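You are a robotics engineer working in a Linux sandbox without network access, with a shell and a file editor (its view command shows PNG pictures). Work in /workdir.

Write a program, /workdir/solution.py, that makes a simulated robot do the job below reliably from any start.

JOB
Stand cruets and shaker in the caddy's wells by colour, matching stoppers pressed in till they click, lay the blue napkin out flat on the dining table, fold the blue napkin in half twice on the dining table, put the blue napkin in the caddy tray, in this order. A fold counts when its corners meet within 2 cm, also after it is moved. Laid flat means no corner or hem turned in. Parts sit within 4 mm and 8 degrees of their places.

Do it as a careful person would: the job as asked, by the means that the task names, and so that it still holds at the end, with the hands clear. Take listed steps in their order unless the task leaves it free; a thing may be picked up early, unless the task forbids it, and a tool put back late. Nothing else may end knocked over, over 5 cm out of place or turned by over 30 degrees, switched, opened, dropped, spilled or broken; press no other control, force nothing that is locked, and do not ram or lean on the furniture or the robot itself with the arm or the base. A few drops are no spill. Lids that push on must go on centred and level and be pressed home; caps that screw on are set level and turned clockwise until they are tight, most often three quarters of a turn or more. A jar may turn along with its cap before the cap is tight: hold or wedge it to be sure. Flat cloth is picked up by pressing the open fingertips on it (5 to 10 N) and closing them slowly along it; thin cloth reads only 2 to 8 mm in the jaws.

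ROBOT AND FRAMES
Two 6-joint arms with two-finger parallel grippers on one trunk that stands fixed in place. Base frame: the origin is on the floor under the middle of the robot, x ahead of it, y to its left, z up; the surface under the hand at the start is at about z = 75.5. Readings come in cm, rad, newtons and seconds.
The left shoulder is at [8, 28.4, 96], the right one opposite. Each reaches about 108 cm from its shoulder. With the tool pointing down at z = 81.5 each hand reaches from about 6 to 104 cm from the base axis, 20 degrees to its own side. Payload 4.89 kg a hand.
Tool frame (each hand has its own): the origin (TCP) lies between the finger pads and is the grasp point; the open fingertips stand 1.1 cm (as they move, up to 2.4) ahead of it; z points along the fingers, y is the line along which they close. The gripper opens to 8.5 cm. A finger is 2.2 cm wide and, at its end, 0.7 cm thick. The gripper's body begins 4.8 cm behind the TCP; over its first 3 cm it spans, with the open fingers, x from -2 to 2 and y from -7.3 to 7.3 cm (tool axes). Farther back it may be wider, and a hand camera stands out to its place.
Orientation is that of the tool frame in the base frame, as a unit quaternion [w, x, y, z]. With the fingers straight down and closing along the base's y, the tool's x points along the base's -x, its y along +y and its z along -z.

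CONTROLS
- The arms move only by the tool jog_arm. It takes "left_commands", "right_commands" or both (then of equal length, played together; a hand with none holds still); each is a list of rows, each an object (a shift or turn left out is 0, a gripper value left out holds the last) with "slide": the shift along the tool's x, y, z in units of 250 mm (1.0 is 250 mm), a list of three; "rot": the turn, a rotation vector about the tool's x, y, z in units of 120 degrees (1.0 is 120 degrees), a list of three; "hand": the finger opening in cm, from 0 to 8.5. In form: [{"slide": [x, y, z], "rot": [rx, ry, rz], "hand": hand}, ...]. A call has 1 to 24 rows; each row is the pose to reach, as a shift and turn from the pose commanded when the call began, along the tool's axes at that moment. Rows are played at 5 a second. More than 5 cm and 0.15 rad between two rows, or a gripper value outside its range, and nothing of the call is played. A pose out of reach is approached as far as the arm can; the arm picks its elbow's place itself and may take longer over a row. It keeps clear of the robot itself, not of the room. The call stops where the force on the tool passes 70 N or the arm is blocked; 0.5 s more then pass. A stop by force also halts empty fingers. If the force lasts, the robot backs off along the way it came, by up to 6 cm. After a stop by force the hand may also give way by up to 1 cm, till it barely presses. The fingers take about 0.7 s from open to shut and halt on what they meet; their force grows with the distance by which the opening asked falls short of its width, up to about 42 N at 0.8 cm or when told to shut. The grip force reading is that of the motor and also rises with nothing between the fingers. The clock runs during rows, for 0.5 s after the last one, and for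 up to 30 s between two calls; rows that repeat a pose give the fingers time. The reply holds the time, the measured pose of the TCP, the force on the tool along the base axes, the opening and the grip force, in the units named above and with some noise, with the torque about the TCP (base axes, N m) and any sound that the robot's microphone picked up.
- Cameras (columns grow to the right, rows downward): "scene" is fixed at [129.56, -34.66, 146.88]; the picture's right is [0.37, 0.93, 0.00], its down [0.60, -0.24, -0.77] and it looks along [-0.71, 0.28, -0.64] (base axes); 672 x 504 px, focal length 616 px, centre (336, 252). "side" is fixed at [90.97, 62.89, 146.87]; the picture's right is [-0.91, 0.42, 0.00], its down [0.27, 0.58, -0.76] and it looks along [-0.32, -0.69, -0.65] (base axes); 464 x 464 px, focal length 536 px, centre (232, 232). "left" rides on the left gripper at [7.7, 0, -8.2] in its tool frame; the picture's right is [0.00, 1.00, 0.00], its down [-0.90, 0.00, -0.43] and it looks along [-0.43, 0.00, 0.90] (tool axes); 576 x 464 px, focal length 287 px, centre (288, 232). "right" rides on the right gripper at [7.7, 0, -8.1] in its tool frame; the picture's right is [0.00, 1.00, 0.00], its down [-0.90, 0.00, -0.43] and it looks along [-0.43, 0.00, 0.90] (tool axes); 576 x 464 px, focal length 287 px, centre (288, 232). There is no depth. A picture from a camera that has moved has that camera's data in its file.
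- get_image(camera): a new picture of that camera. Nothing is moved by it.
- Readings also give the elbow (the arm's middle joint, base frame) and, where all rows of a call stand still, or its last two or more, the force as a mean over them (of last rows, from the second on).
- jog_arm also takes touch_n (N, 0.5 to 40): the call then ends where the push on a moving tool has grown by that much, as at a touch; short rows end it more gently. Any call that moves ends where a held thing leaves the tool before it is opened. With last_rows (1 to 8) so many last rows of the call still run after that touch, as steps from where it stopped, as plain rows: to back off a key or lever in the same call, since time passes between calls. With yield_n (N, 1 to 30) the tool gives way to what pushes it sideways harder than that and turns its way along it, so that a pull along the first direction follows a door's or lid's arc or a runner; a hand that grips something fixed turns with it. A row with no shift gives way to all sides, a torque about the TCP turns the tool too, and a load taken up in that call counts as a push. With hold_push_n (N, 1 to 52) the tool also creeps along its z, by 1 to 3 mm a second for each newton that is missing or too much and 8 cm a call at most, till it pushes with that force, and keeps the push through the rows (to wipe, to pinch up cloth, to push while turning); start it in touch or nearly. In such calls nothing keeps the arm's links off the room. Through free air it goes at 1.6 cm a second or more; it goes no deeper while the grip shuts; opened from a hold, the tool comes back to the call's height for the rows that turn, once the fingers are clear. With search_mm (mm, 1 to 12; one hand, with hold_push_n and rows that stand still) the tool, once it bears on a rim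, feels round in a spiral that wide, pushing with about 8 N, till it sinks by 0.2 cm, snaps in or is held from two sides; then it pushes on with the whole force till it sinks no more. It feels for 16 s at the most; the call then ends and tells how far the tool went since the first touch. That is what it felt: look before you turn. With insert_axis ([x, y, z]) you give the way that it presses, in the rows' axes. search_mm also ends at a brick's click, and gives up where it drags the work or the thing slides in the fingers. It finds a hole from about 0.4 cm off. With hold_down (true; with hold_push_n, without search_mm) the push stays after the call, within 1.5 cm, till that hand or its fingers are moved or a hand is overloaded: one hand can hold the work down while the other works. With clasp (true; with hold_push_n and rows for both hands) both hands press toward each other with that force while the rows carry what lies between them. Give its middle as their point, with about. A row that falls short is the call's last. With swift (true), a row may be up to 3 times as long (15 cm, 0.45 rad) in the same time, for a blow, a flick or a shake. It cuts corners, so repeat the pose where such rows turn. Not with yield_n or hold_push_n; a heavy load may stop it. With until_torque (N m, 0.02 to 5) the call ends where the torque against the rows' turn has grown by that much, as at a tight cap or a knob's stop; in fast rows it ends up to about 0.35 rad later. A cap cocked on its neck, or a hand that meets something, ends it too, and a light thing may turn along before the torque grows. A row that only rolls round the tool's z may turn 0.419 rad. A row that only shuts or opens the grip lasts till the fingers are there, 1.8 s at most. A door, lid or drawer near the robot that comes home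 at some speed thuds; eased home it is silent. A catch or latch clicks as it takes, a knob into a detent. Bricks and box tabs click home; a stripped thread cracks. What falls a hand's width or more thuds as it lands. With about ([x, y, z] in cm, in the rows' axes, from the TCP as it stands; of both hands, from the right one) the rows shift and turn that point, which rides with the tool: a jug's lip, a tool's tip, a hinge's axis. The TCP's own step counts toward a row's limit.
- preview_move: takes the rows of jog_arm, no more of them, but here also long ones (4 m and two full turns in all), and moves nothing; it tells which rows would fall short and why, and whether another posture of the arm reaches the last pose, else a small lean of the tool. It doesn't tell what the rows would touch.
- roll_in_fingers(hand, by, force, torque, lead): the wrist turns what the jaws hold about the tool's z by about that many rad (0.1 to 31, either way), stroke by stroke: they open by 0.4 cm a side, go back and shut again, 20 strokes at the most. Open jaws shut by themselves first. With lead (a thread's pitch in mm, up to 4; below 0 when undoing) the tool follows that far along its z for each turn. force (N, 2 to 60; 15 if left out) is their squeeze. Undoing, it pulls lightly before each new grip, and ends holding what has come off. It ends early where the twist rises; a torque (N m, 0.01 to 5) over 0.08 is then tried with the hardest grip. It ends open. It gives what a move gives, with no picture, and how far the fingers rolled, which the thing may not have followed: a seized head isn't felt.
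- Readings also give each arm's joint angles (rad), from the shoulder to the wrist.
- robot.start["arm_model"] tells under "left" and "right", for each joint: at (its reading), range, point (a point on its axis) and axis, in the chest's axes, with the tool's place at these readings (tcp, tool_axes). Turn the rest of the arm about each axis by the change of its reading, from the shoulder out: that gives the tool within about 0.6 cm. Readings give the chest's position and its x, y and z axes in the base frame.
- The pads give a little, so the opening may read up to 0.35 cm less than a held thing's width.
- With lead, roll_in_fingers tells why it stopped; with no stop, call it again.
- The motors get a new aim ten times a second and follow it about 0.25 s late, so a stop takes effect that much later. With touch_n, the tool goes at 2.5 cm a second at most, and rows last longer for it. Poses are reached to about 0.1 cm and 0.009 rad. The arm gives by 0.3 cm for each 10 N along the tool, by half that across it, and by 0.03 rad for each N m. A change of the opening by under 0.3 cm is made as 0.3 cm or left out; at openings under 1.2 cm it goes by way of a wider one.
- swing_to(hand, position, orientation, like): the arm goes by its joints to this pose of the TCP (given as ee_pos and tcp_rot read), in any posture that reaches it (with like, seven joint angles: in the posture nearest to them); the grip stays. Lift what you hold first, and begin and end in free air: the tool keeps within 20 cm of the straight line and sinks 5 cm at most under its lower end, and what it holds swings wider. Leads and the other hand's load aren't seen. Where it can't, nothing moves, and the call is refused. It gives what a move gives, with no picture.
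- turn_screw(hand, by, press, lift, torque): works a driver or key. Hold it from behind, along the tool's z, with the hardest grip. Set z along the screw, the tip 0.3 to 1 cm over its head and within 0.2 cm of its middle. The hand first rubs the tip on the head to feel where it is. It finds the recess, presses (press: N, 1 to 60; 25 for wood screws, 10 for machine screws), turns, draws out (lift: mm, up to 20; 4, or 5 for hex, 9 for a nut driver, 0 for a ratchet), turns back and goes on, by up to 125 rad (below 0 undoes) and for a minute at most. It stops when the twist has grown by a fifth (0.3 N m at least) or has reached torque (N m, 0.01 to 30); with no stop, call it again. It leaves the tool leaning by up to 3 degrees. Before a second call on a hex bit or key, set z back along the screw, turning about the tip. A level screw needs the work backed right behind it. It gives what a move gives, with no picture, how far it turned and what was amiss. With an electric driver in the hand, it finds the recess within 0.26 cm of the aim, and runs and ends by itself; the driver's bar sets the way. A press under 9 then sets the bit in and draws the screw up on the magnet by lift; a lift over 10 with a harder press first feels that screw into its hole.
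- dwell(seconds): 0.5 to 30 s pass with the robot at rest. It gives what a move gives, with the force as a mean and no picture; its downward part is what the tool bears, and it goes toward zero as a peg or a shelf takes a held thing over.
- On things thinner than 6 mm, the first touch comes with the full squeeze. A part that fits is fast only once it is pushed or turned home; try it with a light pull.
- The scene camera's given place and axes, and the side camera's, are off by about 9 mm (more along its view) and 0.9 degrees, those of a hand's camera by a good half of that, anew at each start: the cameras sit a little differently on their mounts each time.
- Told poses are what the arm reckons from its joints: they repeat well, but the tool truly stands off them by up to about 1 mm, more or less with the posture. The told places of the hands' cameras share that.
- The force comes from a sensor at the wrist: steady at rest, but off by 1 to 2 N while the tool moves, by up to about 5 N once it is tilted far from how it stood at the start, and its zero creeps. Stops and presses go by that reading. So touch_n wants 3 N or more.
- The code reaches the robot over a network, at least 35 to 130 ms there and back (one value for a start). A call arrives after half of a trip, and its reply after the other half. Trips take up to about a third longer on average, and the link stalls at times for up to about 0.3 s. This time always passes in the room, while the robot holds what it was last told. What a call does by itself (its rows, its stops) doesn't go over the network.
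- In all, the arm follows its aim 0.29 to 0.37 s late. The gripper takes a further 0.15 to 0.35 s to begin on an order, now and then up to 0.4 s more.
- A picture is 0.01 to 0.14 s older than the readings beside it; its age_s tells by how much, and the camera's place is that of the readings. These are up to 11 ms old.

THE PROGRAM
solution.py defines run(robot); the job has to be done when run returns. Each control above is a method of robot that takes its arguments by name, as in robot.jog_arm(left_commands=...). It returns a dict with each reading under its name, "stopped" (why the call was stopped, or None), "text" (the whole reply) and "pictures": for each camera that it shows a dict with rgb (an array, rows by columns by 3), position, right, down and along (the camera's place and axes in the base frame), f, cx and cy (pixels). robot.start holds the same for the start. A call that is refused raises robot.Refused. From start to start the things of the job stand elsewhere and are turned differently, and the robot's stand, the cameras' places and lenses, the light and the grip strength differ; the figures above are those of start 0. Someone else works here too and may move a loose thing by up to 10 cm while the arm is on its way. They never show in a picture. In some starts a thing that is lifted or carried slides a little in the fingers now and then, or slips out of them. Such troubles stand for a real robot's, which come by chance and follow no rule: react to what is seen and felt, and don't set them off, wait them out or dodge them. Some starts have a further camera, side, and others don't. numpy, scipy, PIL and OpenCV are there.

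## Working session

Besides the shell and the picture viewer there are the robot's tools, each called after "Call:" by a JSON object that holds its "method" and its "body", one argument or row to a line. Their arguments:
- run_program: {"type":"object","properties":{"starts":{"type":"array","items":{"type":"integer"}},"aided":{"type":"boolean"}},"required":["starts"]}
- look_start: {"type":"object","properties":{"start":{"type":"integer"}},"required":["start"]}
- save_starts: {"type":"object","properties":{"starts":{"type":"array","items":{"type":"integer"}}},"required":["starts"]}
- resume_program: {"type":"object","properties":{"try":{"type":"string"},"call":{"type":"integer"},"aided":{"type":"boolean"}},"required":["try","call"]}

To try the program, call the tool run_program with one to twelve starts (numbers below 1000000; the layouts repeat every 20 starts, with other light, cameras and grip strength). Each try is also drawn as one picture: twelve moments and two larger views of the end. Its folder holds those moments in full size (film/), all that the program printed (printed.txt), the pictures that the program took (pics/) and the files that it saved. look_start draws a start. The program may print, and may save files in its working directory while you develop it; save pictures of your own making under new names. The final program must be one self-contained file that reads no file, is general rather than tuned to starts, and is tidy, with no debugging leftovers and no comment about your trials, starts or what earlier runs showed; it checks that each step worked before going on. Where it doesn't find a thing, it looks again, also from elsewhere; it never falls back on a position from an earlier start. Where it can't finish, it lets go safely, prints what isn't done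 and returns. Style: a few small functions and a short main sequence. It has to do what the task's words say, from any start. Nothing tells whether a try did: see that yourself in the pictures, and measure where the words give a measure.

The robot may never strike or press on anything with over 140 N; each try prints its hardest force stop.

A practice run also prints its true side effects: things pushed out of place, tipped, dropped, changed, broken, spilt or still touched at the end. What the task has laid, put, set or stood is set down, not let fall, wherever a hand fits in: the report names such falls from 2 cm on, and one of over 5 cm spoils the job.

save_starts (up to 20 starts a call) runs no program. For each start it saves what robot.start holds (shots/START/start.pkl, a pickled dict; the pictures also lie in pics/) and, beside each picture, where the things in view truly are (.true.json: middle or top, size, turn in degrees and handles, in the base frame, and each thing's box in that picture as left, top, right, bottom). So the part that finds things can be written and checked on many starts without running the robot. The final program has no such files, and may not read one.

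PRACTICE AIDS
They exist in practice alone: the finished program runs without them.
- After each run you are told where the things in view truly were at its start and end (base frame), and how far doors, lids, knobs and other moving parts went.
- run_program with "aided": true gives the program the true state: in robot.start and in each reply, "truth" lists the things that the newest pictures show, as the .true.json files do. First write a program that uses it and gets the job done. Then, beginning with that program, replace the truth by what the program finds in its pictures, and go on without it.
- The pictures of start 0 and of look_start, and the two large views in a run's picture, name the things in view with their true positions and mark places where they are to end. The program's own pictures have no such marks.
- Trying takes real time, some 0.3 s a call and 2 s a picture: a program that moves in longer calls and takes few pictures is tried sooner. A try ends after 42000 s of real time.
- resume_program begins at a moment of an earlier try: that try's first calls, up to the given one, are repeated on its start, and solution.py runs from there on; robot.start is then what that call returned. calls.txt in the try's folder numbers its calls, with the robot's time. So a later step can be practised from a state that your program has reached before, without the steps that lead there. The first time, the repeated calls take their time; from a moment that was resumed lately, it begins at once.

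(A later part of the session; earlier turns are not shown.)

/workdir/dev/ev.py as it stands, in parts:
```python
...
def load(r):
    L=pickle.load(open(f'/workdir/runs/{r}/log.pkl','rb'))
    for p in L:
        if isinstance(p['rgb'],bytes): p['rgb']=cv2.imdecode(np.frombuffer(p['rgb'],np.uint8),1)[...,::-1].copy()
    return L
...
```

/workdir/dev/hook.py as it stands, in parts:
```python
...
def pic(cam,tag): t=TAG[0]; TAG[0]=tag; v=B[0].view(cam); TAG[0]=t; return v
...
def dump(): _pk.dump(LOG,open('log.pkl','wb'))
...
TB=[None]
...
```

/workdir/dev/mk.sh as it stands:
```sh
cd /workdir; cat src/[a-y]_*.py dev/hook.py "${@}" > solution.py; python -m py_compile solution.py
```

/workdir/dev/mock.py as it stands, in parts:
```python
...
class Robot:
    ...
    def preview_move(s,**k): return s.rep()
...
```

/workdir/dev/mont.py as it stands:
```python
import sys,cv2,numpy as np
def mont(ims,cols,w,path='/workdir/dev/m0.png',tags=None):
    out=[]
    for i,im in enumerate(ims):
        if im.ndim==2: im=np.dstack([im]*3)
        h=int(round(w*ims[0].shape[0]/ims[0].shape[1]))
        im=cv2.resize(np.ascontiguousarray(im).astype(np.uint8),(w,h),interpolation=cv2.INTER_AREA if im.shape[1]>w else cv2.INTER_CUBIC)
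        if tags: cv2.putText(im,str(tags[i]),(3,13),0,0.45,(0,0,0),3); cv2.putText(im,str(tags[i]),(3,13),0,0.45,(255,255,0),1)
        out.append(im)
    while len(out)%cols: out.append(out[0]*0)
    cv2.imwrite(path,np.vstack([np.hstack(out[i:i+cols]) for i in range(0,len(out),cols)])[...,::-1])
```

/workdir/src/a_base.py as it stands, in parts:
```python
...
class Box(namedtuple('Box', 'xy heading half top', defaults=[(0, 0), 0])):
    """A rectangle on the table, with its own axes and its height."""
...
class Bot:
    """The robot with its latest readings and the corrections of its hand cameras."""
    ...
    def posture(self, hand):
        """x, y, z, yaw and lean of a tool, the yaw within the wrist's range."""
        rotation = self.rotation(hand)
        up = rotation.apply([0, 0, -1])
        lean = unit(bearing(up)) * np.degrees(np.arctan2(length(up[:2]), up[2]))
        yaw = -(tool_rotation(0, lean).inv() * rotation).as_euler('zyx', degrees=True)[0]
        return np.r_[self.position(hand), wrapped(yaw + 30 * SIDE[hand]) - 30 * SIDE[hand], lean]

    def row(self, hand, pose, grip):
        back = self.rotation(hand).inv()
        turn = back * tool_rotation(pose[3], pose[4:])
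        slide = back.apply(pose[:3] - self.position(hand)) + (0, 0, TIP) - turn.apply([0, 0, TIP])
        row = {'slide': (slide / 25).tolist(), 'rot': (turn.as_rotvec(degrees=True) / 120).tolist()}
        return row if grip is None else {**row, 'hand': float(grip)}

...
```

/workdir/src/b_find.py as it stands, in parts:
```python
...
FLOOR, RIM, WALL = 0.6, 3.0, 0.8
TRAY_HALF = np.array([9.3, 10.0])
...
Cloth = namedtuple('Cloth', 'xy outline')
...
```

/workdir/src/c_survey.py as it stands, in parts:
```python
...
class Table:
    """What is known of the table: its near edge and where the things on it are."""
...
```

```bash
cd /workdir/dev; sed -n '/gather.*0.19/,$p' ../runs/043_start13/notes.txt | tail -24 | head -12 | cut -c1-200; sed -n '140,163p' ../runs/043_start13/calls.txt | tr '\n' ';'; grep -vE "mount" ../runs/043_start9/notes.txt | head -5; python - <<'E'
from ev import *
L=load('043_start9'); print([(p['n'],p['cam'][0],p.get('posture',np.zeros(4))[[0,1,3]].round().tolist(),p['tag'][4:9]) for p in L if p['n']<112])
E
```

```text
 123    gather [('l', [66.0, -3.0], 0.25), ('r', [69.0, -28.0], 0.19)]
 130    pre R [-0.84, -26.4, -0.3, -0.74, -26.0, -0.5] L [-0.74, 3.3, 0.2, -0.64, 3.7, -0.4]
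 134    scoop 0.19 [0.9, 1.2, -0.5]
 134    post R [-0.84, -26.3, -0.3, -0.74, -25.9, -0.5] L [-0.54, 3.0, 1.6, -0.64, 3.6, 1.2]
 137 TROUBLE an arm did not get to where it was sent
 138 UNRAVEL ['left']
 140 TROUBLE an arm did not get to where it was sent
 141 UNRAVEL ['left']
 143 TROUBLE an arm did not get to where it was sent
 144 UNRAVEL ['left']
 146 TROUBLE an arm did not get to where it was sent
 147 UNRAVEL ['left']
140 327.5 s jog_arm;141 329.0 s dwell;142 330.2 s jog_arm;143 331.1 s jog_arm;144 332.7 s dwell;145 334.1 s jog_arm;146 335.2 s jog_arm;147 336.8 s dwell;148 337.9 s jog_arm;149 338.9 s jog_arm;150 340.4 s dwell;151 341.6 s jog_arm;152 342.5 s jog_arm;153 344.1 s dwell;154 345.3 s jog_arm;155 346.2 s jog_arm;156 347.7 s dwell;157 348.9 s jog_arm;158 349.9 s jog_arm;159 351.4 s dwell;160 353.1 s jog_arm;161 358.0 s jog_arm;162 359.9 s jog_arm;163 363.3 s jog_arm;   0 VAR [21, 1.3, 10]
 112 survey t 240.2 edge 42.44 [61.66, -46.2] 0.0 [65.06, 16.43] [25.16, 20.02] greenredwhiteblack
 116 nap t 249 area 0.33 flaw 10.32 [19.18, 25.05] [69.59, -11.67]
 116    true open 0.33 diag 21.53 19.23
 116    shake 0.71 1.04 23.77 [0.3, 0.7]
[(3, 's', [0.0, 0.0, 0.0], 'ey'), (5, 'r', [62.0, -47.0, -60.0], 'ey'), (7, 'r', [61.0, -46.0, 0.0], 'ey'), (9, 's', [0.0, 0.0, 0.0], 'ey'), (10, 'l', [55.0, 52.0, -0.0], 'ey'), (11, 'r', [55.0, -52.0, 0.0], 'ey'), (13, 'r', [69.0, 1.0, -60.0], 'ey'), (15, 'r', [69.0, -0.0, -0.0], 'ey'), (18, 'l', [64.0, 16.0, 60.0], 'ey'), (20, 's', [0.0, 0.0, 0.0], 'ey'), (22, 'r', [67.0, -12.0, -60.0], 'ey'), (24, 'r', [66.0, -11.0, 0.0], 'ey'), (31, 'l', [65.0, 16.0, -60.0], 'soy c'), (33, 'l', [67.0, 14.0, -0.0], 'soy c'), (36, 'r', [66.0, 13.0, 60.0], 'soy c'), (39, 'l', [65.0, 16.0, -60.0], 'chili'), (41, 'l', [74.0, 13.0, 0.0], 'chili'),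 (43, 'l', [66.0, 16.0, -60.0], 'vineg'), (45, 'l', [73.0, 22.0, 0.0], 'vineg'), (47, 'l', [66.0, 16.0, -60.0], 'sesam'), (50, 'r', [58.0, 10.0, -0.0], 'sesam'), (53, 'l', [66.0, 23.0, 60.0], 'sesam'), (55, 'l', [66.0, 20.0, -60.0], 'sesam'), (57, 'l', [66.0, 16.0, -60.0], 'black'), (60, 'r', [67.0, 9.0, -0.0], 'black'), (62, 'r', [67.0, 10.0, 60.0], 'black'), (65, 'l', [67.0, 15.0, -60.0], 'black'), (68, 'r', [58.0, 22.0, 0.0], 'black'), (71, 'l', [66.0, 16.0, -60.0], 'red s'), (73, 'l', [78.0, 10.0, 0.0], 'red s'), (75, 'l', [77.0, 10.0, 60.0], 'red s'), (77, 'l', [73.0, 15.0, -60.0], 'red s'), (79, 'l', [75.0, 10.0, 0.0], 'red s'), (81, 'l', [74.0, 11.0, 60.0], 'red s'), (83, 'l', [74.0, 15.0, -60.0], 'red s'), (85, 'l', [66.0, 16.0, -0.0], 'red s'), (88, 'r', [58.0, 17.0, 60.0], 'red s'), (91, 'l', [66.0, 16.0, -60.0], 'white'), (94, 'r', [59.0, 11.0, 0.0], 'white'), (96, 'l', [64.0, 15.0, -90.0], 'ey'), (97, 'r', [74.0, -47.0, -90.0], 'ey'), (99, 'l', [64.0, 28.0, 0.0], 'ey'), (100, 'r', [74.0, -35.0, -0.0], 'ey'), (102, 'l', [60.0, 8.0, -0.0], 'ey'), (103, 'r', [71.0, -55.0, -0.0], 'ey'), (105, 'l', [64.0, 18.0, 90.0], 'ey'), (106, 'r', [75.0, -44.0, 90.0], 'ey'), (109, 'r', [62.0, -46.0, -60.0], 'ey'), (111, 'r', [62.0, -46.0, 0.0], 'ey')]
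```

View /workdir/runs/043_start13/film.png

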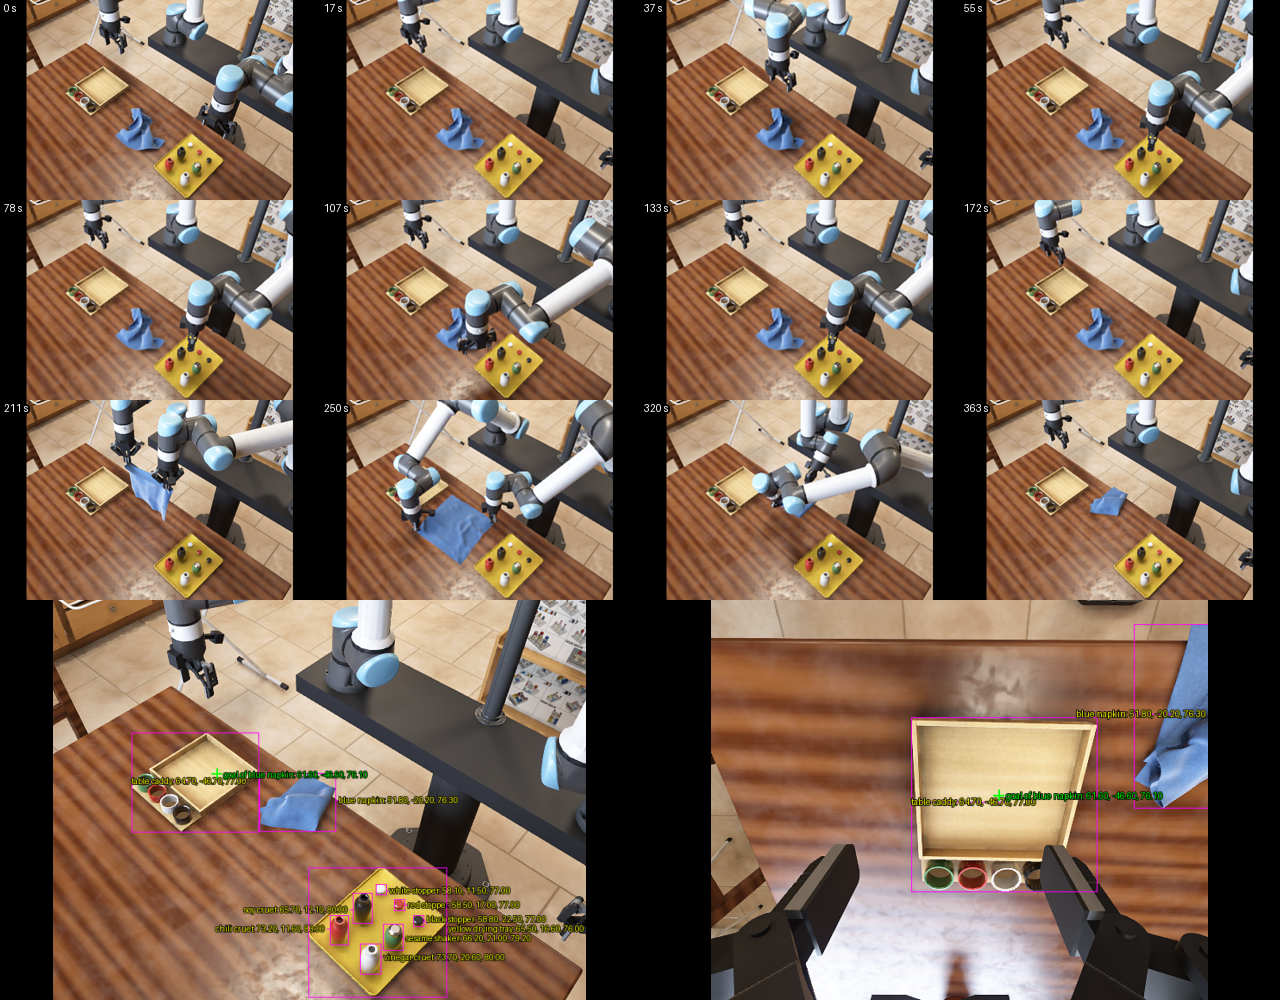

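```bash
cd /workdir/dev; sed -n '133,138p' ../runs/043_start13/calls.txt; cat > x_res.py <<'E'
def table_from_truth(bot):
    T={}
    for c in ('scene','right'): pic(c,'s'); T.update({t['name']:t for t in bot.state['truth']})
    c,y=T['caddy tray'],T['yellow drying tray']
    table=Table(Box(np.array(c['top'][:2]),c['yaw']+90,TRAY_HALF+WALL,RIM),Box(np.array(y['centre'][:2]),y['yaw']+90,np.array([12.5,10]),1.1),Cloth(np.array(T['blue napkin']['centre'][:2]),None))
    table.edge=T['dining table']['top'][0]-42.57; TB[0]=table
    return table
E
cat > x_prev.py <<'E'
def run(robot):
    bot=Bot(robot); table=table_from_truth(bot)
    p=bot.posture('right'); print(p.round(1),bot.state['right_joint angles'])
    def pv(q,say=False):
        r=robot.preview_move(right_commands=[bot.row('right',np.array(q,float),None)]); t=r['text']
        if say: print(t[:400])
        return 'short' not in t or 'none' in t.lower()[:60], t
    for k,q in enumerate(([p[0]-3.5,p[1],p[2],p[3],-36,0],[p[0]-3.5,p[1],p[2],p[3],-32,0],[p[0]-3.5,p[1],13,p[3],0,0],[p[0]-3.5,p[1],7,p[3],-18,0])): pv(q,True)
    dump()
E
sh mk.sh dev/x_res.py dev/x_prev.py
```

```text
133 314.5 s jog_arm
134 314.6 s get_image
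135 320.1 s jog_arm
136 321.7 s jog_arm
137 323.4 s jog_arm
138 324.9 s dwell
```

Call:
{"method": "resume_program", "body": {
  "try": "043_start13",
  "call": 136,
  "aided": true
}}

```text
start 13: the program ran to its end; ended at 322 s after 6 calls; force stops 0; side effects: blue napkin is still touched; picture: runs/044_start13/film.png
truly, at the start (base frame, cm): table caddy middle [64.7, -46.7, 77.0], turned -91.0 degrees; soy cruet middle [65.7, 12.1, 80.0], turned -94.0 degrees; vinegar cruet middle [73.7, 20.6, 80.0], turned -94.0 degrees; chili cruet middle [73.2, 11.6, 80.0], turned -94.0 degrees; sesame shaker middle [66.2, 21.0, 79.2], turned -94.0 degrees; black stopper middle [58.8, 22.5, 77.0], turned -94.0 degrees; white stopper middle [58.1, 11.5, 77.0], turned -94.0 degrees; red stopper middle [58.5, 17.0, 77.0], turned -94.0 degrees; blue napkin middle [66.5, -12.8, 77.4], its own corners [[57.6, -19.1, 75.7], [60.0, -10.1, 75.6], [64.3, 1.4, 77.3], [77.2, -18.6, 75.6]], 33% lying open; dining table top [85.0, -15.0, 75.5], turned 90.0 degrees; caddy tray top [61.6, -46.6, 76.1], turned -91.0 degrees; yellow drying tray middle [65.5, 16.6, 76.0], turned -94.0 degrees
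truly, at the end (base frame, cm): table caddy middle [64.7, -46.7, 77.0], turned -91.0 degrees; soy cruet middle [65.7, 12.1, 80.0], turned -94.0 degrees; vinegar cruet middle [73.7, 20.6, 80.0], turned -94.0 degrees; chili cruet middle [73.2, 11.6, 80.0], turned -94.0 degrees; sesame shaker middle [66.2, 21.0, 79.2], turned -94.0 degrees; black stopper middle [58.8, 22.5, 77.0], turned -94.0 degrees; white stopper middle [58.1, 11.5, 77.0], turned -94.0 degrees; red stopper middle [58.5, 17.0, 77.0], turned -94.0 degrees; blue napkin middle [48.2, -19.2, 76.0], its own corners [[41.6, -26.7, 75.7], [41.4, -25.3, 77.8], [41.7, -26.4, 77.6], [41.6, -26.3, 75.2]], 26% lying open; dining table top [85.0, -15.0, 75.5], turned 90.0 degrees; caddy tray top [61.6, -46.6, 76.1], turned -91.0 degrees; yellow drying tray middle [65.5, 16.6, 76.0], turned -94.0 degrees
[ 42.4 -23.5   1.3 -90.2 -41.9  -0.1] [0.244, 0.775, 0.0, 2.749, 4.239, 1.731, 1.758]
right hand would fall short: row 1 (row 1: the arm would meet the robot's body; short by 1.6 cm and 0.052 rad; no clear posture reaches the last pose from here; it does with the tool turned by [0.0, 0.262, 0.0] rad about the base axes)
right hand would fall short: row 1 (row 1: the arm would meet the robot's body; short by 0.8 cm and 0.035 rad; no clear posture reaches the last pose from here; it does with the tool turned by [0.0, 0.262, 0.0] rad about the base axes)
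every row is in reach
every row is in reach
```

```bash
cd /workdir; cat runs/044*/printed.txt | cut -c1-500
```

```text
[ 42.4 -23.5   1.3 -90.2 -41.9  -0.1] [0.244, 0.775, 0.0, 2.749, 4.239, 1.731, 1.758]
right hand would fall short: row 1 (row 1: the arm would meet the robot's body; short by 1.6 cm and 0.052 rad; no clear posture reaches the last pose from here; it does with the tool turned by [0.0, 0.262, 0.0] rad about the base axes)
right hand would fall short: row 1 (row 1: the arm would meet the robot's body; short by 0.8 cm and 0.035 rad; no clear posture reaches the last pose from here; it does with the tool turned by [0.0, 0.262, 0.0] rad about the base axes)
every row is in reach
every row is in reach
```

```bash
cd /workdir; ls; ls dev; wc -l src/*; cat src/a_base.py
```

```text
__pycache__
dev
pics
runs
shots
solution.py
src
src_old
start0
c1.py
cl.py
e1.py
e10.py
e11.py
e12.py
e13.py
e2.py
e20.py
e21.py
e22.py
e23.py
e24.py
e25.py
e3.py
e30.py
e31.py
e32.py
e33.py
e34.py
e35.py
e36.py
e37.py
e38.py
e39.py
e4.py
e40.py
e41.py
e5.py
e6.py
e7.py
e8.py
e9.py
ed.py
ev.py
ev_old.py
hook.py
ident.py
lib0.py
m0.png
m1.png
m2.png
mk.sh
mock.py
mont.py
ng.sh
nt.sh
quick.py
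s2.py
s3.py
sh.py
show.py
stowlog.py
summ.py
t1.py
t2.py
t3.py
t4.py
t5.py
t6.py
t7.py
v0.py
x_cl2.py
x_cloth.py
x_gather.py
x_prev.py
x_res.py
x_survey.py
  228 src/a_base.py
  234 src/b_find.py
  178 src/c_survey.py
  170 src/d_parts.py
  309 src/e_cloth.py
   32 src/f_main.py
 1151 total
"""Fills the caddy's wells, stoppers the cruets, then lays out, folds and stows the napkin.

Lengths are in cm and angles in degrees. Heights count from the table top, and a hand's place
is that of its shut fingertips.
"""
from collections import namedtuple
from functools import partial
from itertools import cycle

import cv2
import numpy as np
from scipy.ndimage import gaussian_filter1d, maximum_filter1d, minimum_filter1d
from scipy.optimize import least_squares, linear_sum_assignment
from scipy.spatial.transform import Rotation

# ---- The robot and its cameras ----

TABLE_Z = 75.5
TIP = 2.3
HANDS = ('left', 'right')
SIDE = {'left': 1, 'right': -1}
ARM_BASE = {'left': np.array([6.0, 42.0]), 'right': np.array([6.0, -42.0])}
OPEN, SHUT = 8.5, 0.0
UPRIGHT = (0, 0)
BLANK = (120, 65, 35)

Aim = namedtuple('Aim', 'xy z yaw lean grip', defaults=[None] * 5)


class Trouble(Exception):
    """A step did not work out."""


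def require(condition, complaint):
    if not condition:
        raise Trouble(complaint)


def unit(degrees):
    return np.array([np.cos(np.radians(degrees)), np.sin(np.radians(degrees))])


def bearing(v):
    return np.degrees(np.arctan2(v[1], v[0]))


def length(v):
    return np.linalg.norm(v, axis=-1)


def wrapped(degrees, period=360):
    return (degrees + period / 2) % period - period / 2


def ramp(values, zero, one):
    return np.clip((values - zero) / (one - zero), 0, 1)


def at_height(xy, z):
    xy = np.asarray(xy, float)
    return np.concatenate([xy, np.full(xy.shape[:-1] + (1,), z)], -1)


def grid(centre, half, cell):
    offsets = np.arange(-round(half / cell), round(half / cell) + 1) * cell
    return np.asarray(centre) + np.stack(np.meshgrid(offsets, offsets, indexing='ij'), -1)


class Box(namedtuple('Box', 'xy heading half top', defaults=[(0, 0), 0])):
    """A rectangle on the table, with its own axes and its height."""

    def outer(self, local):
        return self.xy + np.asarray(local) @ [unit(self.heading), unit(self.heading + 90)]

    def inner(self, xy):
        return (np.asarray(xy) - self.xy) @ [unit(-self.heading), unit(90 - self.heading)]

    def gap(self, xy):
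        """How far places lie outside of it; inside, this is below zero."""
        over = abs(self.inner(xy)) - self.half
        return length(np.maximum(over, 0)) + np.minimum(over.max(-1), 0)


def setback(opening):
    """How far the fingertips draw back as they open."""
    return TIP - np.interp(opening, [0, 2.5, 4, 6, 8.5], [2.38, 2.37, 2.26, 1.89, 1.07])


def tool_rotation(yaw, lean):
    """The tool points down, turned by yaw, with its top tipped toward lean."""
    tipped = Rotation.from_rotvec([-lean[1], lean[0], 0], degrees=True)
    return tipped * Rotation.from_euler('yz', [180, yaw], degrees=True)


def stooped(hand, pose):
    """The pose with the tool leaning toward its arm as far as it takes to reach it."""
    pose = pose.copy()
    for _ in range(40):
        wrist = pose[:3] + tool_rotation(0, pose[4:]).apply([0, 0, -26.5])
        inward = ARM_BASE[hand] - wrist[:2]
        if np.hypot(length(inward) - 10.7, wrist[2] - 20.5) < 80.5:
            break
        pose[4:] += unit(bearing(inward))
    return pose


class Bot:
    """The robot with its latest readings and the corrections of its hand cameras."""

    def __init__(self, robot):
        self.robot = robot
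        self.state = dict(robot.start)
        self.mount = {camera: np.zeros(6) for camera in (*HANDS, 'scene')}
        self.heard = ''

    def rotation(self, hand):
        return Rotation.from_quat(np.roll(self.state[hand + '_tcp_rot'], -1))

    def position(self, hand):
        return self.state[hand + '_ee_pos'] + self.rotation(hand).apply([0, 0, TIP]) - (0, 0, TABLE_Z)

    def place(self, hand):
        return self.position(hand)[:2]

    def height(self, hand):
        return self.position(hand)[2]

    def opening(self, hand):
        return self.state[hand + '_grip_width']

    def force(self, hand):
        return np.array(self.state[hand + '_ft_force'], float)

    def posture(self, hand):
        """x, y, z, yaw and lean of a tool, the yaw within the wrist's range."""
        rotation = self.rotation(hand)
        up = rotation.apply([0, 0, -1])
        lean = unit(bearing(up)) * np.degrees(np.arctan2(length(up[:2]), up[2]))
        yaw = -(tool_rotation(0, lean).inv() * rotation).as_euler('zyx', degrees=True)[0]
        return np.r_[self.position(hand), wrapped(yaw + 30 * SIDE[hand]) - 30 * SIDE[hand], lean]

    def row(self, hand, pose, grip):
        back = self.rotation(hand).inv()
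        turn = back * tool_rotation(pose[3], pose[4:])
        slide = back.apply(pose[:3] - self.position(hand)) + (0, 0, TIP) - turn.apply([0, 0, TIP])
        row = {'slide': (slide / 25).tolist(), 'rot': (turn.as_rotvec(degrees=True) / 120).tolist()}
        return row if grip is None else {**row, 'hand': float(grip)}

    def steps(self, paths, step):
        """Cuts the hands' ways from aim to aim into poses and grips that they play together."""
        last = {hand: self.posture(hand) for hand in paths}
        goals = {hand: pose.copy() for hand, pose in last.items()}
        steps = {hand: [] for hand in paths}
        for aims in zip(*paths.values()):
            for goal, aim in zip(goals.values(), aims):
                for part, value in zip((slice(2), 2, 3, slice(4, 6)), aim):
                    goal[part] = goal[part] if value is None else value
            legs = {hand: stooped(hand, goals[hand]) - last[hand] for hand in paths}
            count = int(max(max(length(leg[:3]) / step, (abs(leg[3]) + length(leg[4:])) / 7.5)
                            for leg in legs.values())) + 1
            for hand, aim in zip(paths, aims):
                steps[hand] += [(last[hand] + legs[hand] * (k + 1) / count, aim.grip) for k in range(count)]
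                last[hand] = last[hand] + legs[hand]
        return steps

    def move(self, paths, step=4.0, **options):
        """Takes each hand through its aims; returns whether a touch or a press ended that early."""
        steps = self.steps(paths, step)
        for first in range(0, len(next(iter(steps.values()))), 24):
            played = {hand: steps[hand][first:first + 24] for hand in paths}
            rows = {hand + '_commands': [self.row(hand, *each) for each in played[hand]] for hand in paths}
            try:
                reply = self.robot.jog_arm(**rows, **options)
            except self.robot.Refused as refusal:
                raise Trouble(f'a move was refused: {refusal}')
            self.state.update(reply)
            self.heard += reply.get('heard') or ''
            if reply['stopped']:
                require(options and 'left the tool' not in reply['stopped'], reply['stopped'])
                return True
            lag = max(length(self.position(hand) - played[hand][-1][0][:3]) for hand in paths)
            require(lag < 2 or 'hold_push_n' in options, 'an arm did not get to where it was sent')
        return False

    def go(self, hand, *aims, **options):
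        return self.move({hand: aims}, **options)

    def wait(self, seconds):
        self.state.update(self.robot.dwell(seconds=seconds))

    def view(self, camera):
        reply = self.robot.get_image(camera=camera)
        self.state.update(reply)
        view = View(reply['pictures'][camera], self.mount[camera])
        if camera in HANDS:
            view.hide_fingers(self.position(camera), self.rotation(camera), self.opening(camera))
        return view


class View:
    """A picture and its camera, corrected by a shift and a turn in the camera's own axes."""

    def __init__(self, picture, mount):
        self.picture, self.rgb, self.masked = picture, picture['rgb'], picture['rgb'].copy()
        axes = np.array([picture['right'], picture['down'], picture['along']], float).T
        self.eye = picture['position'] + axes @ mount[:3] - (0, 0, TABLE_Z)
        self.axes = axes @ Rotation.from_rotvec(mount[3:]).as_matrix()
        self.f, self.centre = picture['f'], np.array([picture['cx'], picture['cy']]) - 0.5

    def hide_fingers(self, position, rotation, opening):
        """Paints over the camera's own hand in the masked copy of the picture."""
        gap, tip = opening / 2 - 0.3, 0.3 - setback(opening)
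        for side in (1, -1):
            box = [(x, side * y, z) for x in (-1.6, 1.6)
                   for y, z in ((gap, tip), (gap + 1.8, tip), (gap + 3.5, -3.8), (8, -6.3), (min(gap, 2), -6.3))]
            cv2.fillConvexPoly(self.masked, cv2.convexHull(np.int32(self.pixels(position + rotation.apply(box)))), BLANK)

    def pixels(self, points):
        local = (points - self.eye) @ self.axes
        return self.centre + self.f * local[..., :2] / np.maximum(local[..., 2:], 1e-3)

    def on_plane(self, pixels, z):
        rays = at_height((pixels - self.centre) / self.f, 1.0) @ self.axes.T
        return (self.eye + rays * (z - self.eye[2]) / rays[..., 2:])[..., :2]

    def sample(self, points, image=None):
        u, v = np.moveaxis(self.pixels(points).astype(np.float32), -1, 0)
        return cv2.remap(self.rgb if image is None else image, u, v, cv2.INTER_LINEAR, borderValue=BLANK)
```

```bash
cd /workdir; cat src/e_cloth.py src/f_main.py
```

```text
# ---- Laying the napkin out flat ----

NAPKIN = 29.5
DIAGONAL = NAPKIN * np.sqrt(2)
THIN, FIRM = 0.09, 0.175

Corner = namedtuple('Corner', 'score xy inward')
Bite = namedtuple('Bite', 'xy yaw opening')


def see_napkin(bot, table, height=40):
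    table.napkin = find(bot, spot_napkin, 'napkin', height, table.napkin.xy)
    return table.napkin.outline


def napkin_site(table, margin=5):
    """The place between the caddy and the drying tray that leaves the napkin this margin and lies most nearly ahead."""
    x, ys = np.clip(72, table.edge + 20, table.edge + 25), np.linspace(table.caddy.xy[1], table.drying_tray.xy[1], 150)
    cover = grid((table.edge + 20, 0), NAPKIN / 2, 1).reshape(-1, 2)
    room = [min(box.gap(cover + (0, y)).min() for box in table.holders()) for y in ys]
    return np.array([x, ys[np.argmax(np.minimum(room, margin) - abs(ys) / 100)]])


def sharp_corners(outline):
    """The outline's tips in their order, scored by how much they look like a corner of the cloth."""
    def legs(reach):
        return ((np.roll(outline, turn, 0) - outline) @ [1, 1j] for turn in (-reach, reach))

    (ahead, behind), (near_ahead, near_behind) = legs(30), legs(10)
    wide, narrow = (np.angle(b / a, deg=True) % 360 for a, b in ((ahead, behind), (near_ahead, near_behind)))
    straight = ramp(np.minimum(abs(ahead), abs(behind)), 2.3, 2.85)
    scores = 0.05 + straight * np.exp(-((wide - 88) / 35) ** 2) * ramp(narrow, 145, 115)
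    tips = np.flatnonzero((narrow == minimum_filter1d(narrow, 40, mode='wrap')) & (narrow < 165))
    return [Corner(scores[k], outline[k], np.angle(ahead[k], deg=True) + wide[k] / 2) for k in tips]


def best_hem(outline):
    """Score and ends, anticlockwise, of the stretch of the outline that is most likely a whole hem."""
    corners, hems = sharp_corners(outline), [(0, None, None)]
    for k, first in enumerate(corners):
        between = 0
        for second in corners[k + 1:] + corners[:k]:
            hem = second.xy - first.xy
            fits = ramp(length(hem), 18, 23) * ramp(length(hem), 35, 31) * (0.5 + 0.5 * abs(hem[1]) / length(hem))
            hems.append((first.score * second.score * (1.1 - between) * fits, first, second))
            between = max(between, second.score)
    return max(hems, key=lambda hem: hem[0])


def corners_of(outline):
    """The near right, near left, far left and far right corner."""
    return outline[np.argmax(box_of(outline).inner(outline) @ [[-1, -1, 1, 1], [-1, 1, 1, -1]], 0)]


def flaw(outline, side):
    """How far an outline is from a square with this side, at the worst place."""
    box = box_of(outline)
    corners = box.outer(box.half * [(1, 1), (1, -1), (-1, 1), (-1, -1)])
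    blunt = length(outline - corners[:, None]).min(1).max() / 1.4
    return max(abs(2 * box.half - side).max(), -box.gap(outline).min(), blunt)


def touch_down(bot, bites):
    bot.move({hand: [Aim(grip=bite.opening), Aim(z=max(bot.height(hand), 12)), Aim(bite.xy, 12, bite.yaw, UPRIGHT), Aim(z=5)]
              for hand, bite in bites.items()})
    for hand, bite in bites.items():
        require(bot.go(hand, Aim(z=-0.6 - setback(bite.opening)), step=0.4, touch_n=4), 'a hand found no table')


def gather(bot, bites):
    """Presses the open fingertips on the cloth and closes them slowly along it."""
    touch_down(bot, bites)
    bot.move({hand: [Aim(bite.xy, bot.height(hand) + setback(bite.opening) - setback(grip), grip=grip)
                     for grip in (bite.opening, *np.linspace(bite.opening, 1.3, 6), SHUT, SHUT)]
              for hand, bite in bites.items()}, hold_push_n=13)


def hands_on_cloth(bot, least=THIN):
    """The hands that have at least so much cloth between their fingers."""
    return [hand for hand in HANDS if least < bot.opening(hand) < 1.2]


def holding(bot, hands, least=THIN):
    return set(hands) <= set(hands_on_cloth(bot, least))


def spread_back(bot, ways):
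    """Opens the fingers on the table so that the outer one draws the gathered cloth out flat, and lifts them."""
    grips = (SHUT, SHUT, *np.arange(1.3, 4.4, 0.7), *[4.4] * 4)
    bot.move({hand: [Aim(bot.place(hand) + way * grip / 2, grip=grip) for grip in grips] for hand, way in ways.items()},
             step=0.8, hold_push_n=4)
    bot.move({hand: [Aim(z=12)] for hand in ways}, step=2)


def trail_down(bot, ends, heading, drop, travel, lean=UPRIGHT, floor=0):
    """Lays hanging cloth down by drawing it along the heading; the fingertips stop over the ends."""
    course = ((0, drop + 2), (0.3, 0.85 * drop), (0.6, 0.5 * drop), (0.82, 0.18 * drop), (0.92, 1),
              (1, 0.3 + length(lean) / 60))
    paths = {hand: [Aim(end + (part - 1) * travel * unit(heading), floor + height, lean=lean) for part, height in course]
             for hand, end in ends.items()}
    bot.move({hand: path[:1] for hand, path in paths.items()}, step=2.5)
    bot.move({hand: path[1:] for hand, path in paths.items()}, step=1.8)


def either_side(middle, span, across):
    return {hand: middle + SIDE[hand] * span / 2 * unit(across) for hand in HANDS}


def hang_taut(bot, middle, across, height, longest, yaws):
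    """Lifts the napkin and moves the hands apart till it is just taut; returns how far apart they are then."""
    def span():
        return length(bot.place('left') - bot.place('right'))

    def pull():
        bot.wait(0.5)
        require(holding(bot, HANDS), 'the napkin slipped')
        return (bot.force('right') - bot.force('left'))[:2] @ unit(across) / 2

    ends = either_side(middle, min(span(), longest - 10.5), across)
    bot.move({hand: [Aim(z=12), Aim(xy, height, yaws.get(hand))] for hand, xy in ends.items()}, step=2.5)
    slack = pull()
    bot.move({hand: [Aim(xy)] for hand, xy in either_side(middle, longest, across).items()}, step=0.25, touch_n=3)
    return span() - np.clip(pull() - slack - 0.5, 0, 6) / 5


def take_corners(bot, corners, outward):
    """Gathers up corners; returns for each hand the yaw at which its corner points the outward way.

    Cloth pleats more readily along one diagonal than the other, so a thin bite is repeated crosswise.
    """
    yaws = {}
    for attempt, depth in enumerate((3.25, 3.5, 3.8, 4.1)):
        bites = {}
        for k, (hand, (_, tip, inward)) in enumerate(corners.items()):
            if hand not in hands_on_cloth(bot, FIRM):
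                turn = np.clip(wrapped(outward[hand] + 180 - inward), -90, 90)
                yaws[hand] = wrapped(inward + 90 * (attempt + k + 1) + turn / 2, 180) + turn / 2
                bites[hand] = Bite(tip + depth * unit(inward), yaws[hand] - turn, 4)
        gather(bot, bites)
        if holding(bot, corners, FIRM):
            return yaws
    raise Trouble('a corner was not picked up')


def shake_out(bot, site, first, second):
    """Lifts the napkin by the ends of a hem, so that it falls open, and lays it down on the site."""
    ahead = 1 if second.xy[1] > first.xy[1] else -1
    outward = {hand: bearing((ahead, SIDE[hand])) for hand in HANDS}
    yaws = take_corners(bot, dict(zip(HANDS[::-ahead], (first, second))), outward)
    span = hang_taut(bot, site - (8 * ahead, 0), 90, NAPKIN + 1.7, NAPKIN, yaws)
    trail_down(bot, either_side(site + (10 * ahead, 0), span, 90), 90 - 90 * ahead, NAPKIN - 3, NAPKIN)
    spread_back(bot, {hand: unit(outward[hand]) for hand in HANDS})


def unravel(bot, table):
    """Brings the napkin, which a hand holds anywhere, to lie as a triangle.

    Hanging cloth ends in a corner. The hands take that end in turns till they hold a diagonal.
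    """
    site, hand = napkin_site(table), hands_on_cloth(bot)[0]
    for _ in range(5):
        other, way = HANDS[hand == 'left'], 45 * SIDE[hand]
        let_go(bot, other, 3)
        park(bot, other)
        bot.go(hand, Aim(z=12, lean=UPRIGHT), Aim(site, 25), Aim(z=41, yaw=-way), step=2.5)
        trail_down(bot, {hand: site + 17 * unit(way)}, way, 35, 39)
        table.napkin = spot_napkin(look(bot, other, site - 12 * unit(way), 32), site, 8) or table.napkin
        tip = max(sharp_corners(table.napkin.outline), key=lambda corner: length(corner.xy - bot.place(hand)))
        span = hang_taut(bot, site, way % 180, 26, DIAGONAL, take_corners(bot, {other: tip}, {other: way + 180}))
        if span > DIAGONAL - 10:
            trail_down(bot, either_side(site, span - 2.5, way % 180), -way, 21, 26)
            return spread_back(bot, {each: SIDE[each] * unit(way % 180) for each in HANDS})
        hand = other
    raise Trouble('the corners of the napkin were not found')


def stretch(bot, corners):
    """Draws opposite corners apart with the fingertips till the diagonals have their length."""
    for left, right in sorted((corners[[1, 3]], corners[[2, 0]]), key=lambda pair: length(pair[0] - pair[1])):
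        way, slack = unit(bearing(left - right)), DIAGONAL - length(left - right)
        if slack < 0.4:
            continue
        tips = {'left': left - 1.3 * way, 'right': right + 1.3 * way}
        touch_down(bot, {hand: Bite(tip, wrapped(bearing(way), 180), SHUT) for hand, tip in tips.items()})
        bot.move({hand: [Aim(), Aim(tip + SIDE[hand] * way * slack / 2), Aim()] for hand, tip in tips.items()},
                 step=0.4, hold_push_n=4)
        bot.move({hand: [Aim(z=6)] for hand in HANDS}, step=2)


def lay_flat(bot, table):
    """Shakes out and stretches the napkin till it lies on the free table as a square."""
    flaws, shakes = [], 0
    for _ in range(24):
        if hands_on_cloth(bot):
            unravel(bot, table)
            flaws, shakes = [], 0
        outline = see_napkin(bot, table)
        spread, (score, *hem) = area(outline) / NAPKIN ** 2, best_hem(outline)
        free = min(box.gap(outline).min() for box in table.holders()) > -0.3 and outline[:, 0].min() > table.edge
        flaws.append(flaw(outline, NAPKIN))
        gaining = len(flaws) < 3 or flaws[-1] < flaws[-2] - 0.15
        if free and spread > 0.97 and flaws[-1] < (0.7 if gaining else 1.0):
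            return
        if free and spread > 0.84 and gaining:
            stretch(bot, corners_of(outline))
        elif free and score > 0.03 and (shakes == 0 or spread > 0.65 and shakes < 4):
            flaws, shakes = [], shakes + 1
            shake_out(bot, napkin_site(table), *hem)
        else:
            tip = max(sharp_corners(outline), key=lambda corner: corner.score)
            hand = hand_for(tip.xy)
            park(bot, *set(HANDS) - {hand})
            take_corners(bot, {hand: tip}, {hand: 45 * SIDE[hand]})
    raise Trouble('the napkin does not lie flat')


# ---- Folding and stowing the napkin ----
#
# Fingertips that gather on top of folded cloth leave the lower layers behind. So the first fold
# ends with the hems just over the table's edge, where a finger can scoop up all layers at once.

def let_go(bot, hand, opening):
    """Opens the fingers a little and draws them off the cloth along their length."""
    bot.go(hand, Aim(grip=opening), Aim())
    back = bot.position(hand) + bot.rotation(hand).apply([0, 0, -4])
    bot.go(hand, Aim(back[:2], back[2]), Aim(z=max(back[2], 14.5), lean=UPRIGHT), step=2)


def scoop(bot, edge, y):
    """Brings the right hand's lower finger up under the overhanging hems and shuts the upper one on them."""
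    def lower_tip(x, z, grip=7):
        x, z = (edge + x, z) + grip / 2 * unit(42) + setback(grip) * unit(-48)
        return Aim((x, y), z, 90, (-42, 0), grip)

    bot.go('right', lower_tip(-3, 8), lower_tip(-3, 0), lower_tip(-2.5, -3.5), step=3)
    bot.go('right', lower_tip(-0.15, -3.5), lower_tip(-0.15, -0.5), lower_tip(0.3, 0.45), step=0.7)
    bot.go('right', *(lower_tip(0.3, 0.45, grip) for grip in (*np.linspace(6.3, 1.3, 8), SHUT, SHUT)))


def fold_once(bot, table):
    """Lifts the napkin by its middle line, so that the halves hang together, and lays it along the table's edge.

    The left hand keeps its end of the fold.
    """
    site, corners = napkin_site(table, 1.8), corners_of(table.napkin.outline)
    ends = {'left': corners[[1, 2]].mean(0) + (0.05, 0), 'right': corners[[0, 3]].mean(0) + (0.3, 0)}
    across = bearing(ends['left'] - ends['right'])
    gather(bot, {hand: Bite(end - 2 * SIDE[hand] * unit(across), across - 90 - 90 * SIDE[hand], 4)
                 for hand, end in ends.items()})
    require(holding(bot, HANDS), 'the middle of the napkin was not picked up')
    ys = {hand: site[1] + SIDE[hand] * length(bot.place('left') - bot.place('right')) / 2 for hand in HANDS}
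    bot.move({hand: [Aim(z=16.7), Aim((table.edge + 10, y), yaw=-90 * SIDE[hand])] for hand, y in ys.items()}, step=2)
    require(holding(bot, HANDS), 'the napkin slipped')
    trail_down(bot, {hand: np.array([table.edge + 12.7, y]) for hand, y in ys.items()}, 0, 12.7, 17, (30, 0))
    let_go(bot, 'right', 2.5)
    middle = np.array([table.edge + 5, site[1]])
    table.napkin = spot_napkin(look(bot, 'right', middle, 30), middle, 5) or table.napkin
    hem = corners_of(table.napkin.outline)[:2]
    require(abs(length(hem[1] - hem[0]) - NAPKIN) < 1.2 and abs(hem[:, 0] - table.edge + 0.6).max() < 1,
            'the first fold does not lie along the edge')


def fold_again(bot, table):
    """Rolls the left end of the strip over onto the right one, with a hand at each of its corners."""
    right, left = corners_of(table.napkin.outline)[:2, 1]
    scoop(bot, table.edge, left - 2.3)
    require(holding(bot, HANDS), 'the end of the strip was not picked up')

    def aim(hand, part):
        x, y, z = bot.position(hand)
        roll = min(part / 0.85, 1)
        x -= 0.4 * part + 0.7 * SIDE[hand] * np.sin(np.pi * roll)
        z += np.interp(part, (0, 0.2, 0.4, 0.7, 1), (0, 5.4, 7.2, 5.4, 0.7))
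        return Aim((x, y + part * (left + right + 0.3 - 2 * y)), z, SIDE[hand] * (180 * roll - 90), grip=SHUT)

    bot.move({hand: [aim(hand, part) for part in np.arange(1, 11) / 10] for hand in HANDS}, step=1.5)
    bot.go('right', Aim(z=bot.height('right') + 0.3, grip=1.3), Aim(),
           Aim(bot.place('right') - (3.5, 0), lean=(-36, 0)), Aim(z=13, lean=UPRIGHT), step=1)
    let_go(bot, 'left', 2.5)


def fold_twice(bot, table):
    fold_once(bot, table)
    fold_again(bot, table)
    require(flaw(see_napkin(bot, table, 28), NAPKIN / 2 + 0.4) < 1.5, 'the corners of the folds do not meet')


def stow(bot, table):
    """Carries the folded napkin by its corners, tilted so that it hangs flat, and trails it across the caddy's tray."""
    scoop(bot, table.edge, corners_of(table.napkin.outline)[0, 1] + 3.3)
    require(holding(bot, ['right']), 'the folded napkin was not picked up')
    start, tilt = bot.place('right'), 28
    bot.go('right', Aim(start + (2, 0), 4.5), Aim(start + (8, 3), 13), Aim(start + (11, 4), 22, lean=(0, tilt)), step=2)
    bot.go('right', Aim(table.caddy.xy, yaw=tilt, lean=tilt * unit(tilt)), step=2.5)
    follow_caddy(bot, table)
    tray = Box(table.caddy.xy, wrapped(table.caddy.heading, 90) - 90)
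    behind = tray.heading + tilt
    bot.go('right', Aim(yaw=behind + 90))
    trail_down(bot, {'right': tray.outer((-5.7, -4.2))}, behind + 180, 17, VAR[0],
               tilt * unit(behind + 90) - VAR[2] * unit(behind), FLOOR + 0.5)
    let_go(bot, 'right', VAR[1])
    table.napkin = table.napkin._replace(xy=table.caddy.xy)
    outline = see_napkin(bot, table, 28)
    require(table.caddy.gap(outline).max() < 0 and flaw(outline, NAPKIN / 2 + 0.4) < 3, 'the napkin is not neatly in the tray')


VAR = [21, 1.3, 10]


# ---- The job ----

def retried(times, attempt, recover):
    """Makes attempts till one works, recovering after each that does not."""
    for left in reversed(range(times)):
        try:
            return attempt()
        except Trouble:
            recover()
            if not left:
                raise


def run(robot):
    bot = Bot(robot)
    steps = ['bottles in their wells and stoppered', 'napkin laid flat', 'napkin folded twice', 'napkin in the caddy']
    done = 0

    def napkin_steps():
        nonlocal done
        for done, step in enumerate((lay_flat, fold_twice, stow), 1):
            step(bot, table)

    try:
        table = retried(3, partial(survey, bot), partial(park, bot, *HANDS))
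        fill_wells(bot, table)
        retried(12, napkin_steps, partial(bot.wait, 1))
    except Trouble as trouble:
        print(f'Stopped because {trouble}. Not done: {"; ".join(steps[done:])}.')
    park(bot, *HANDS)
```

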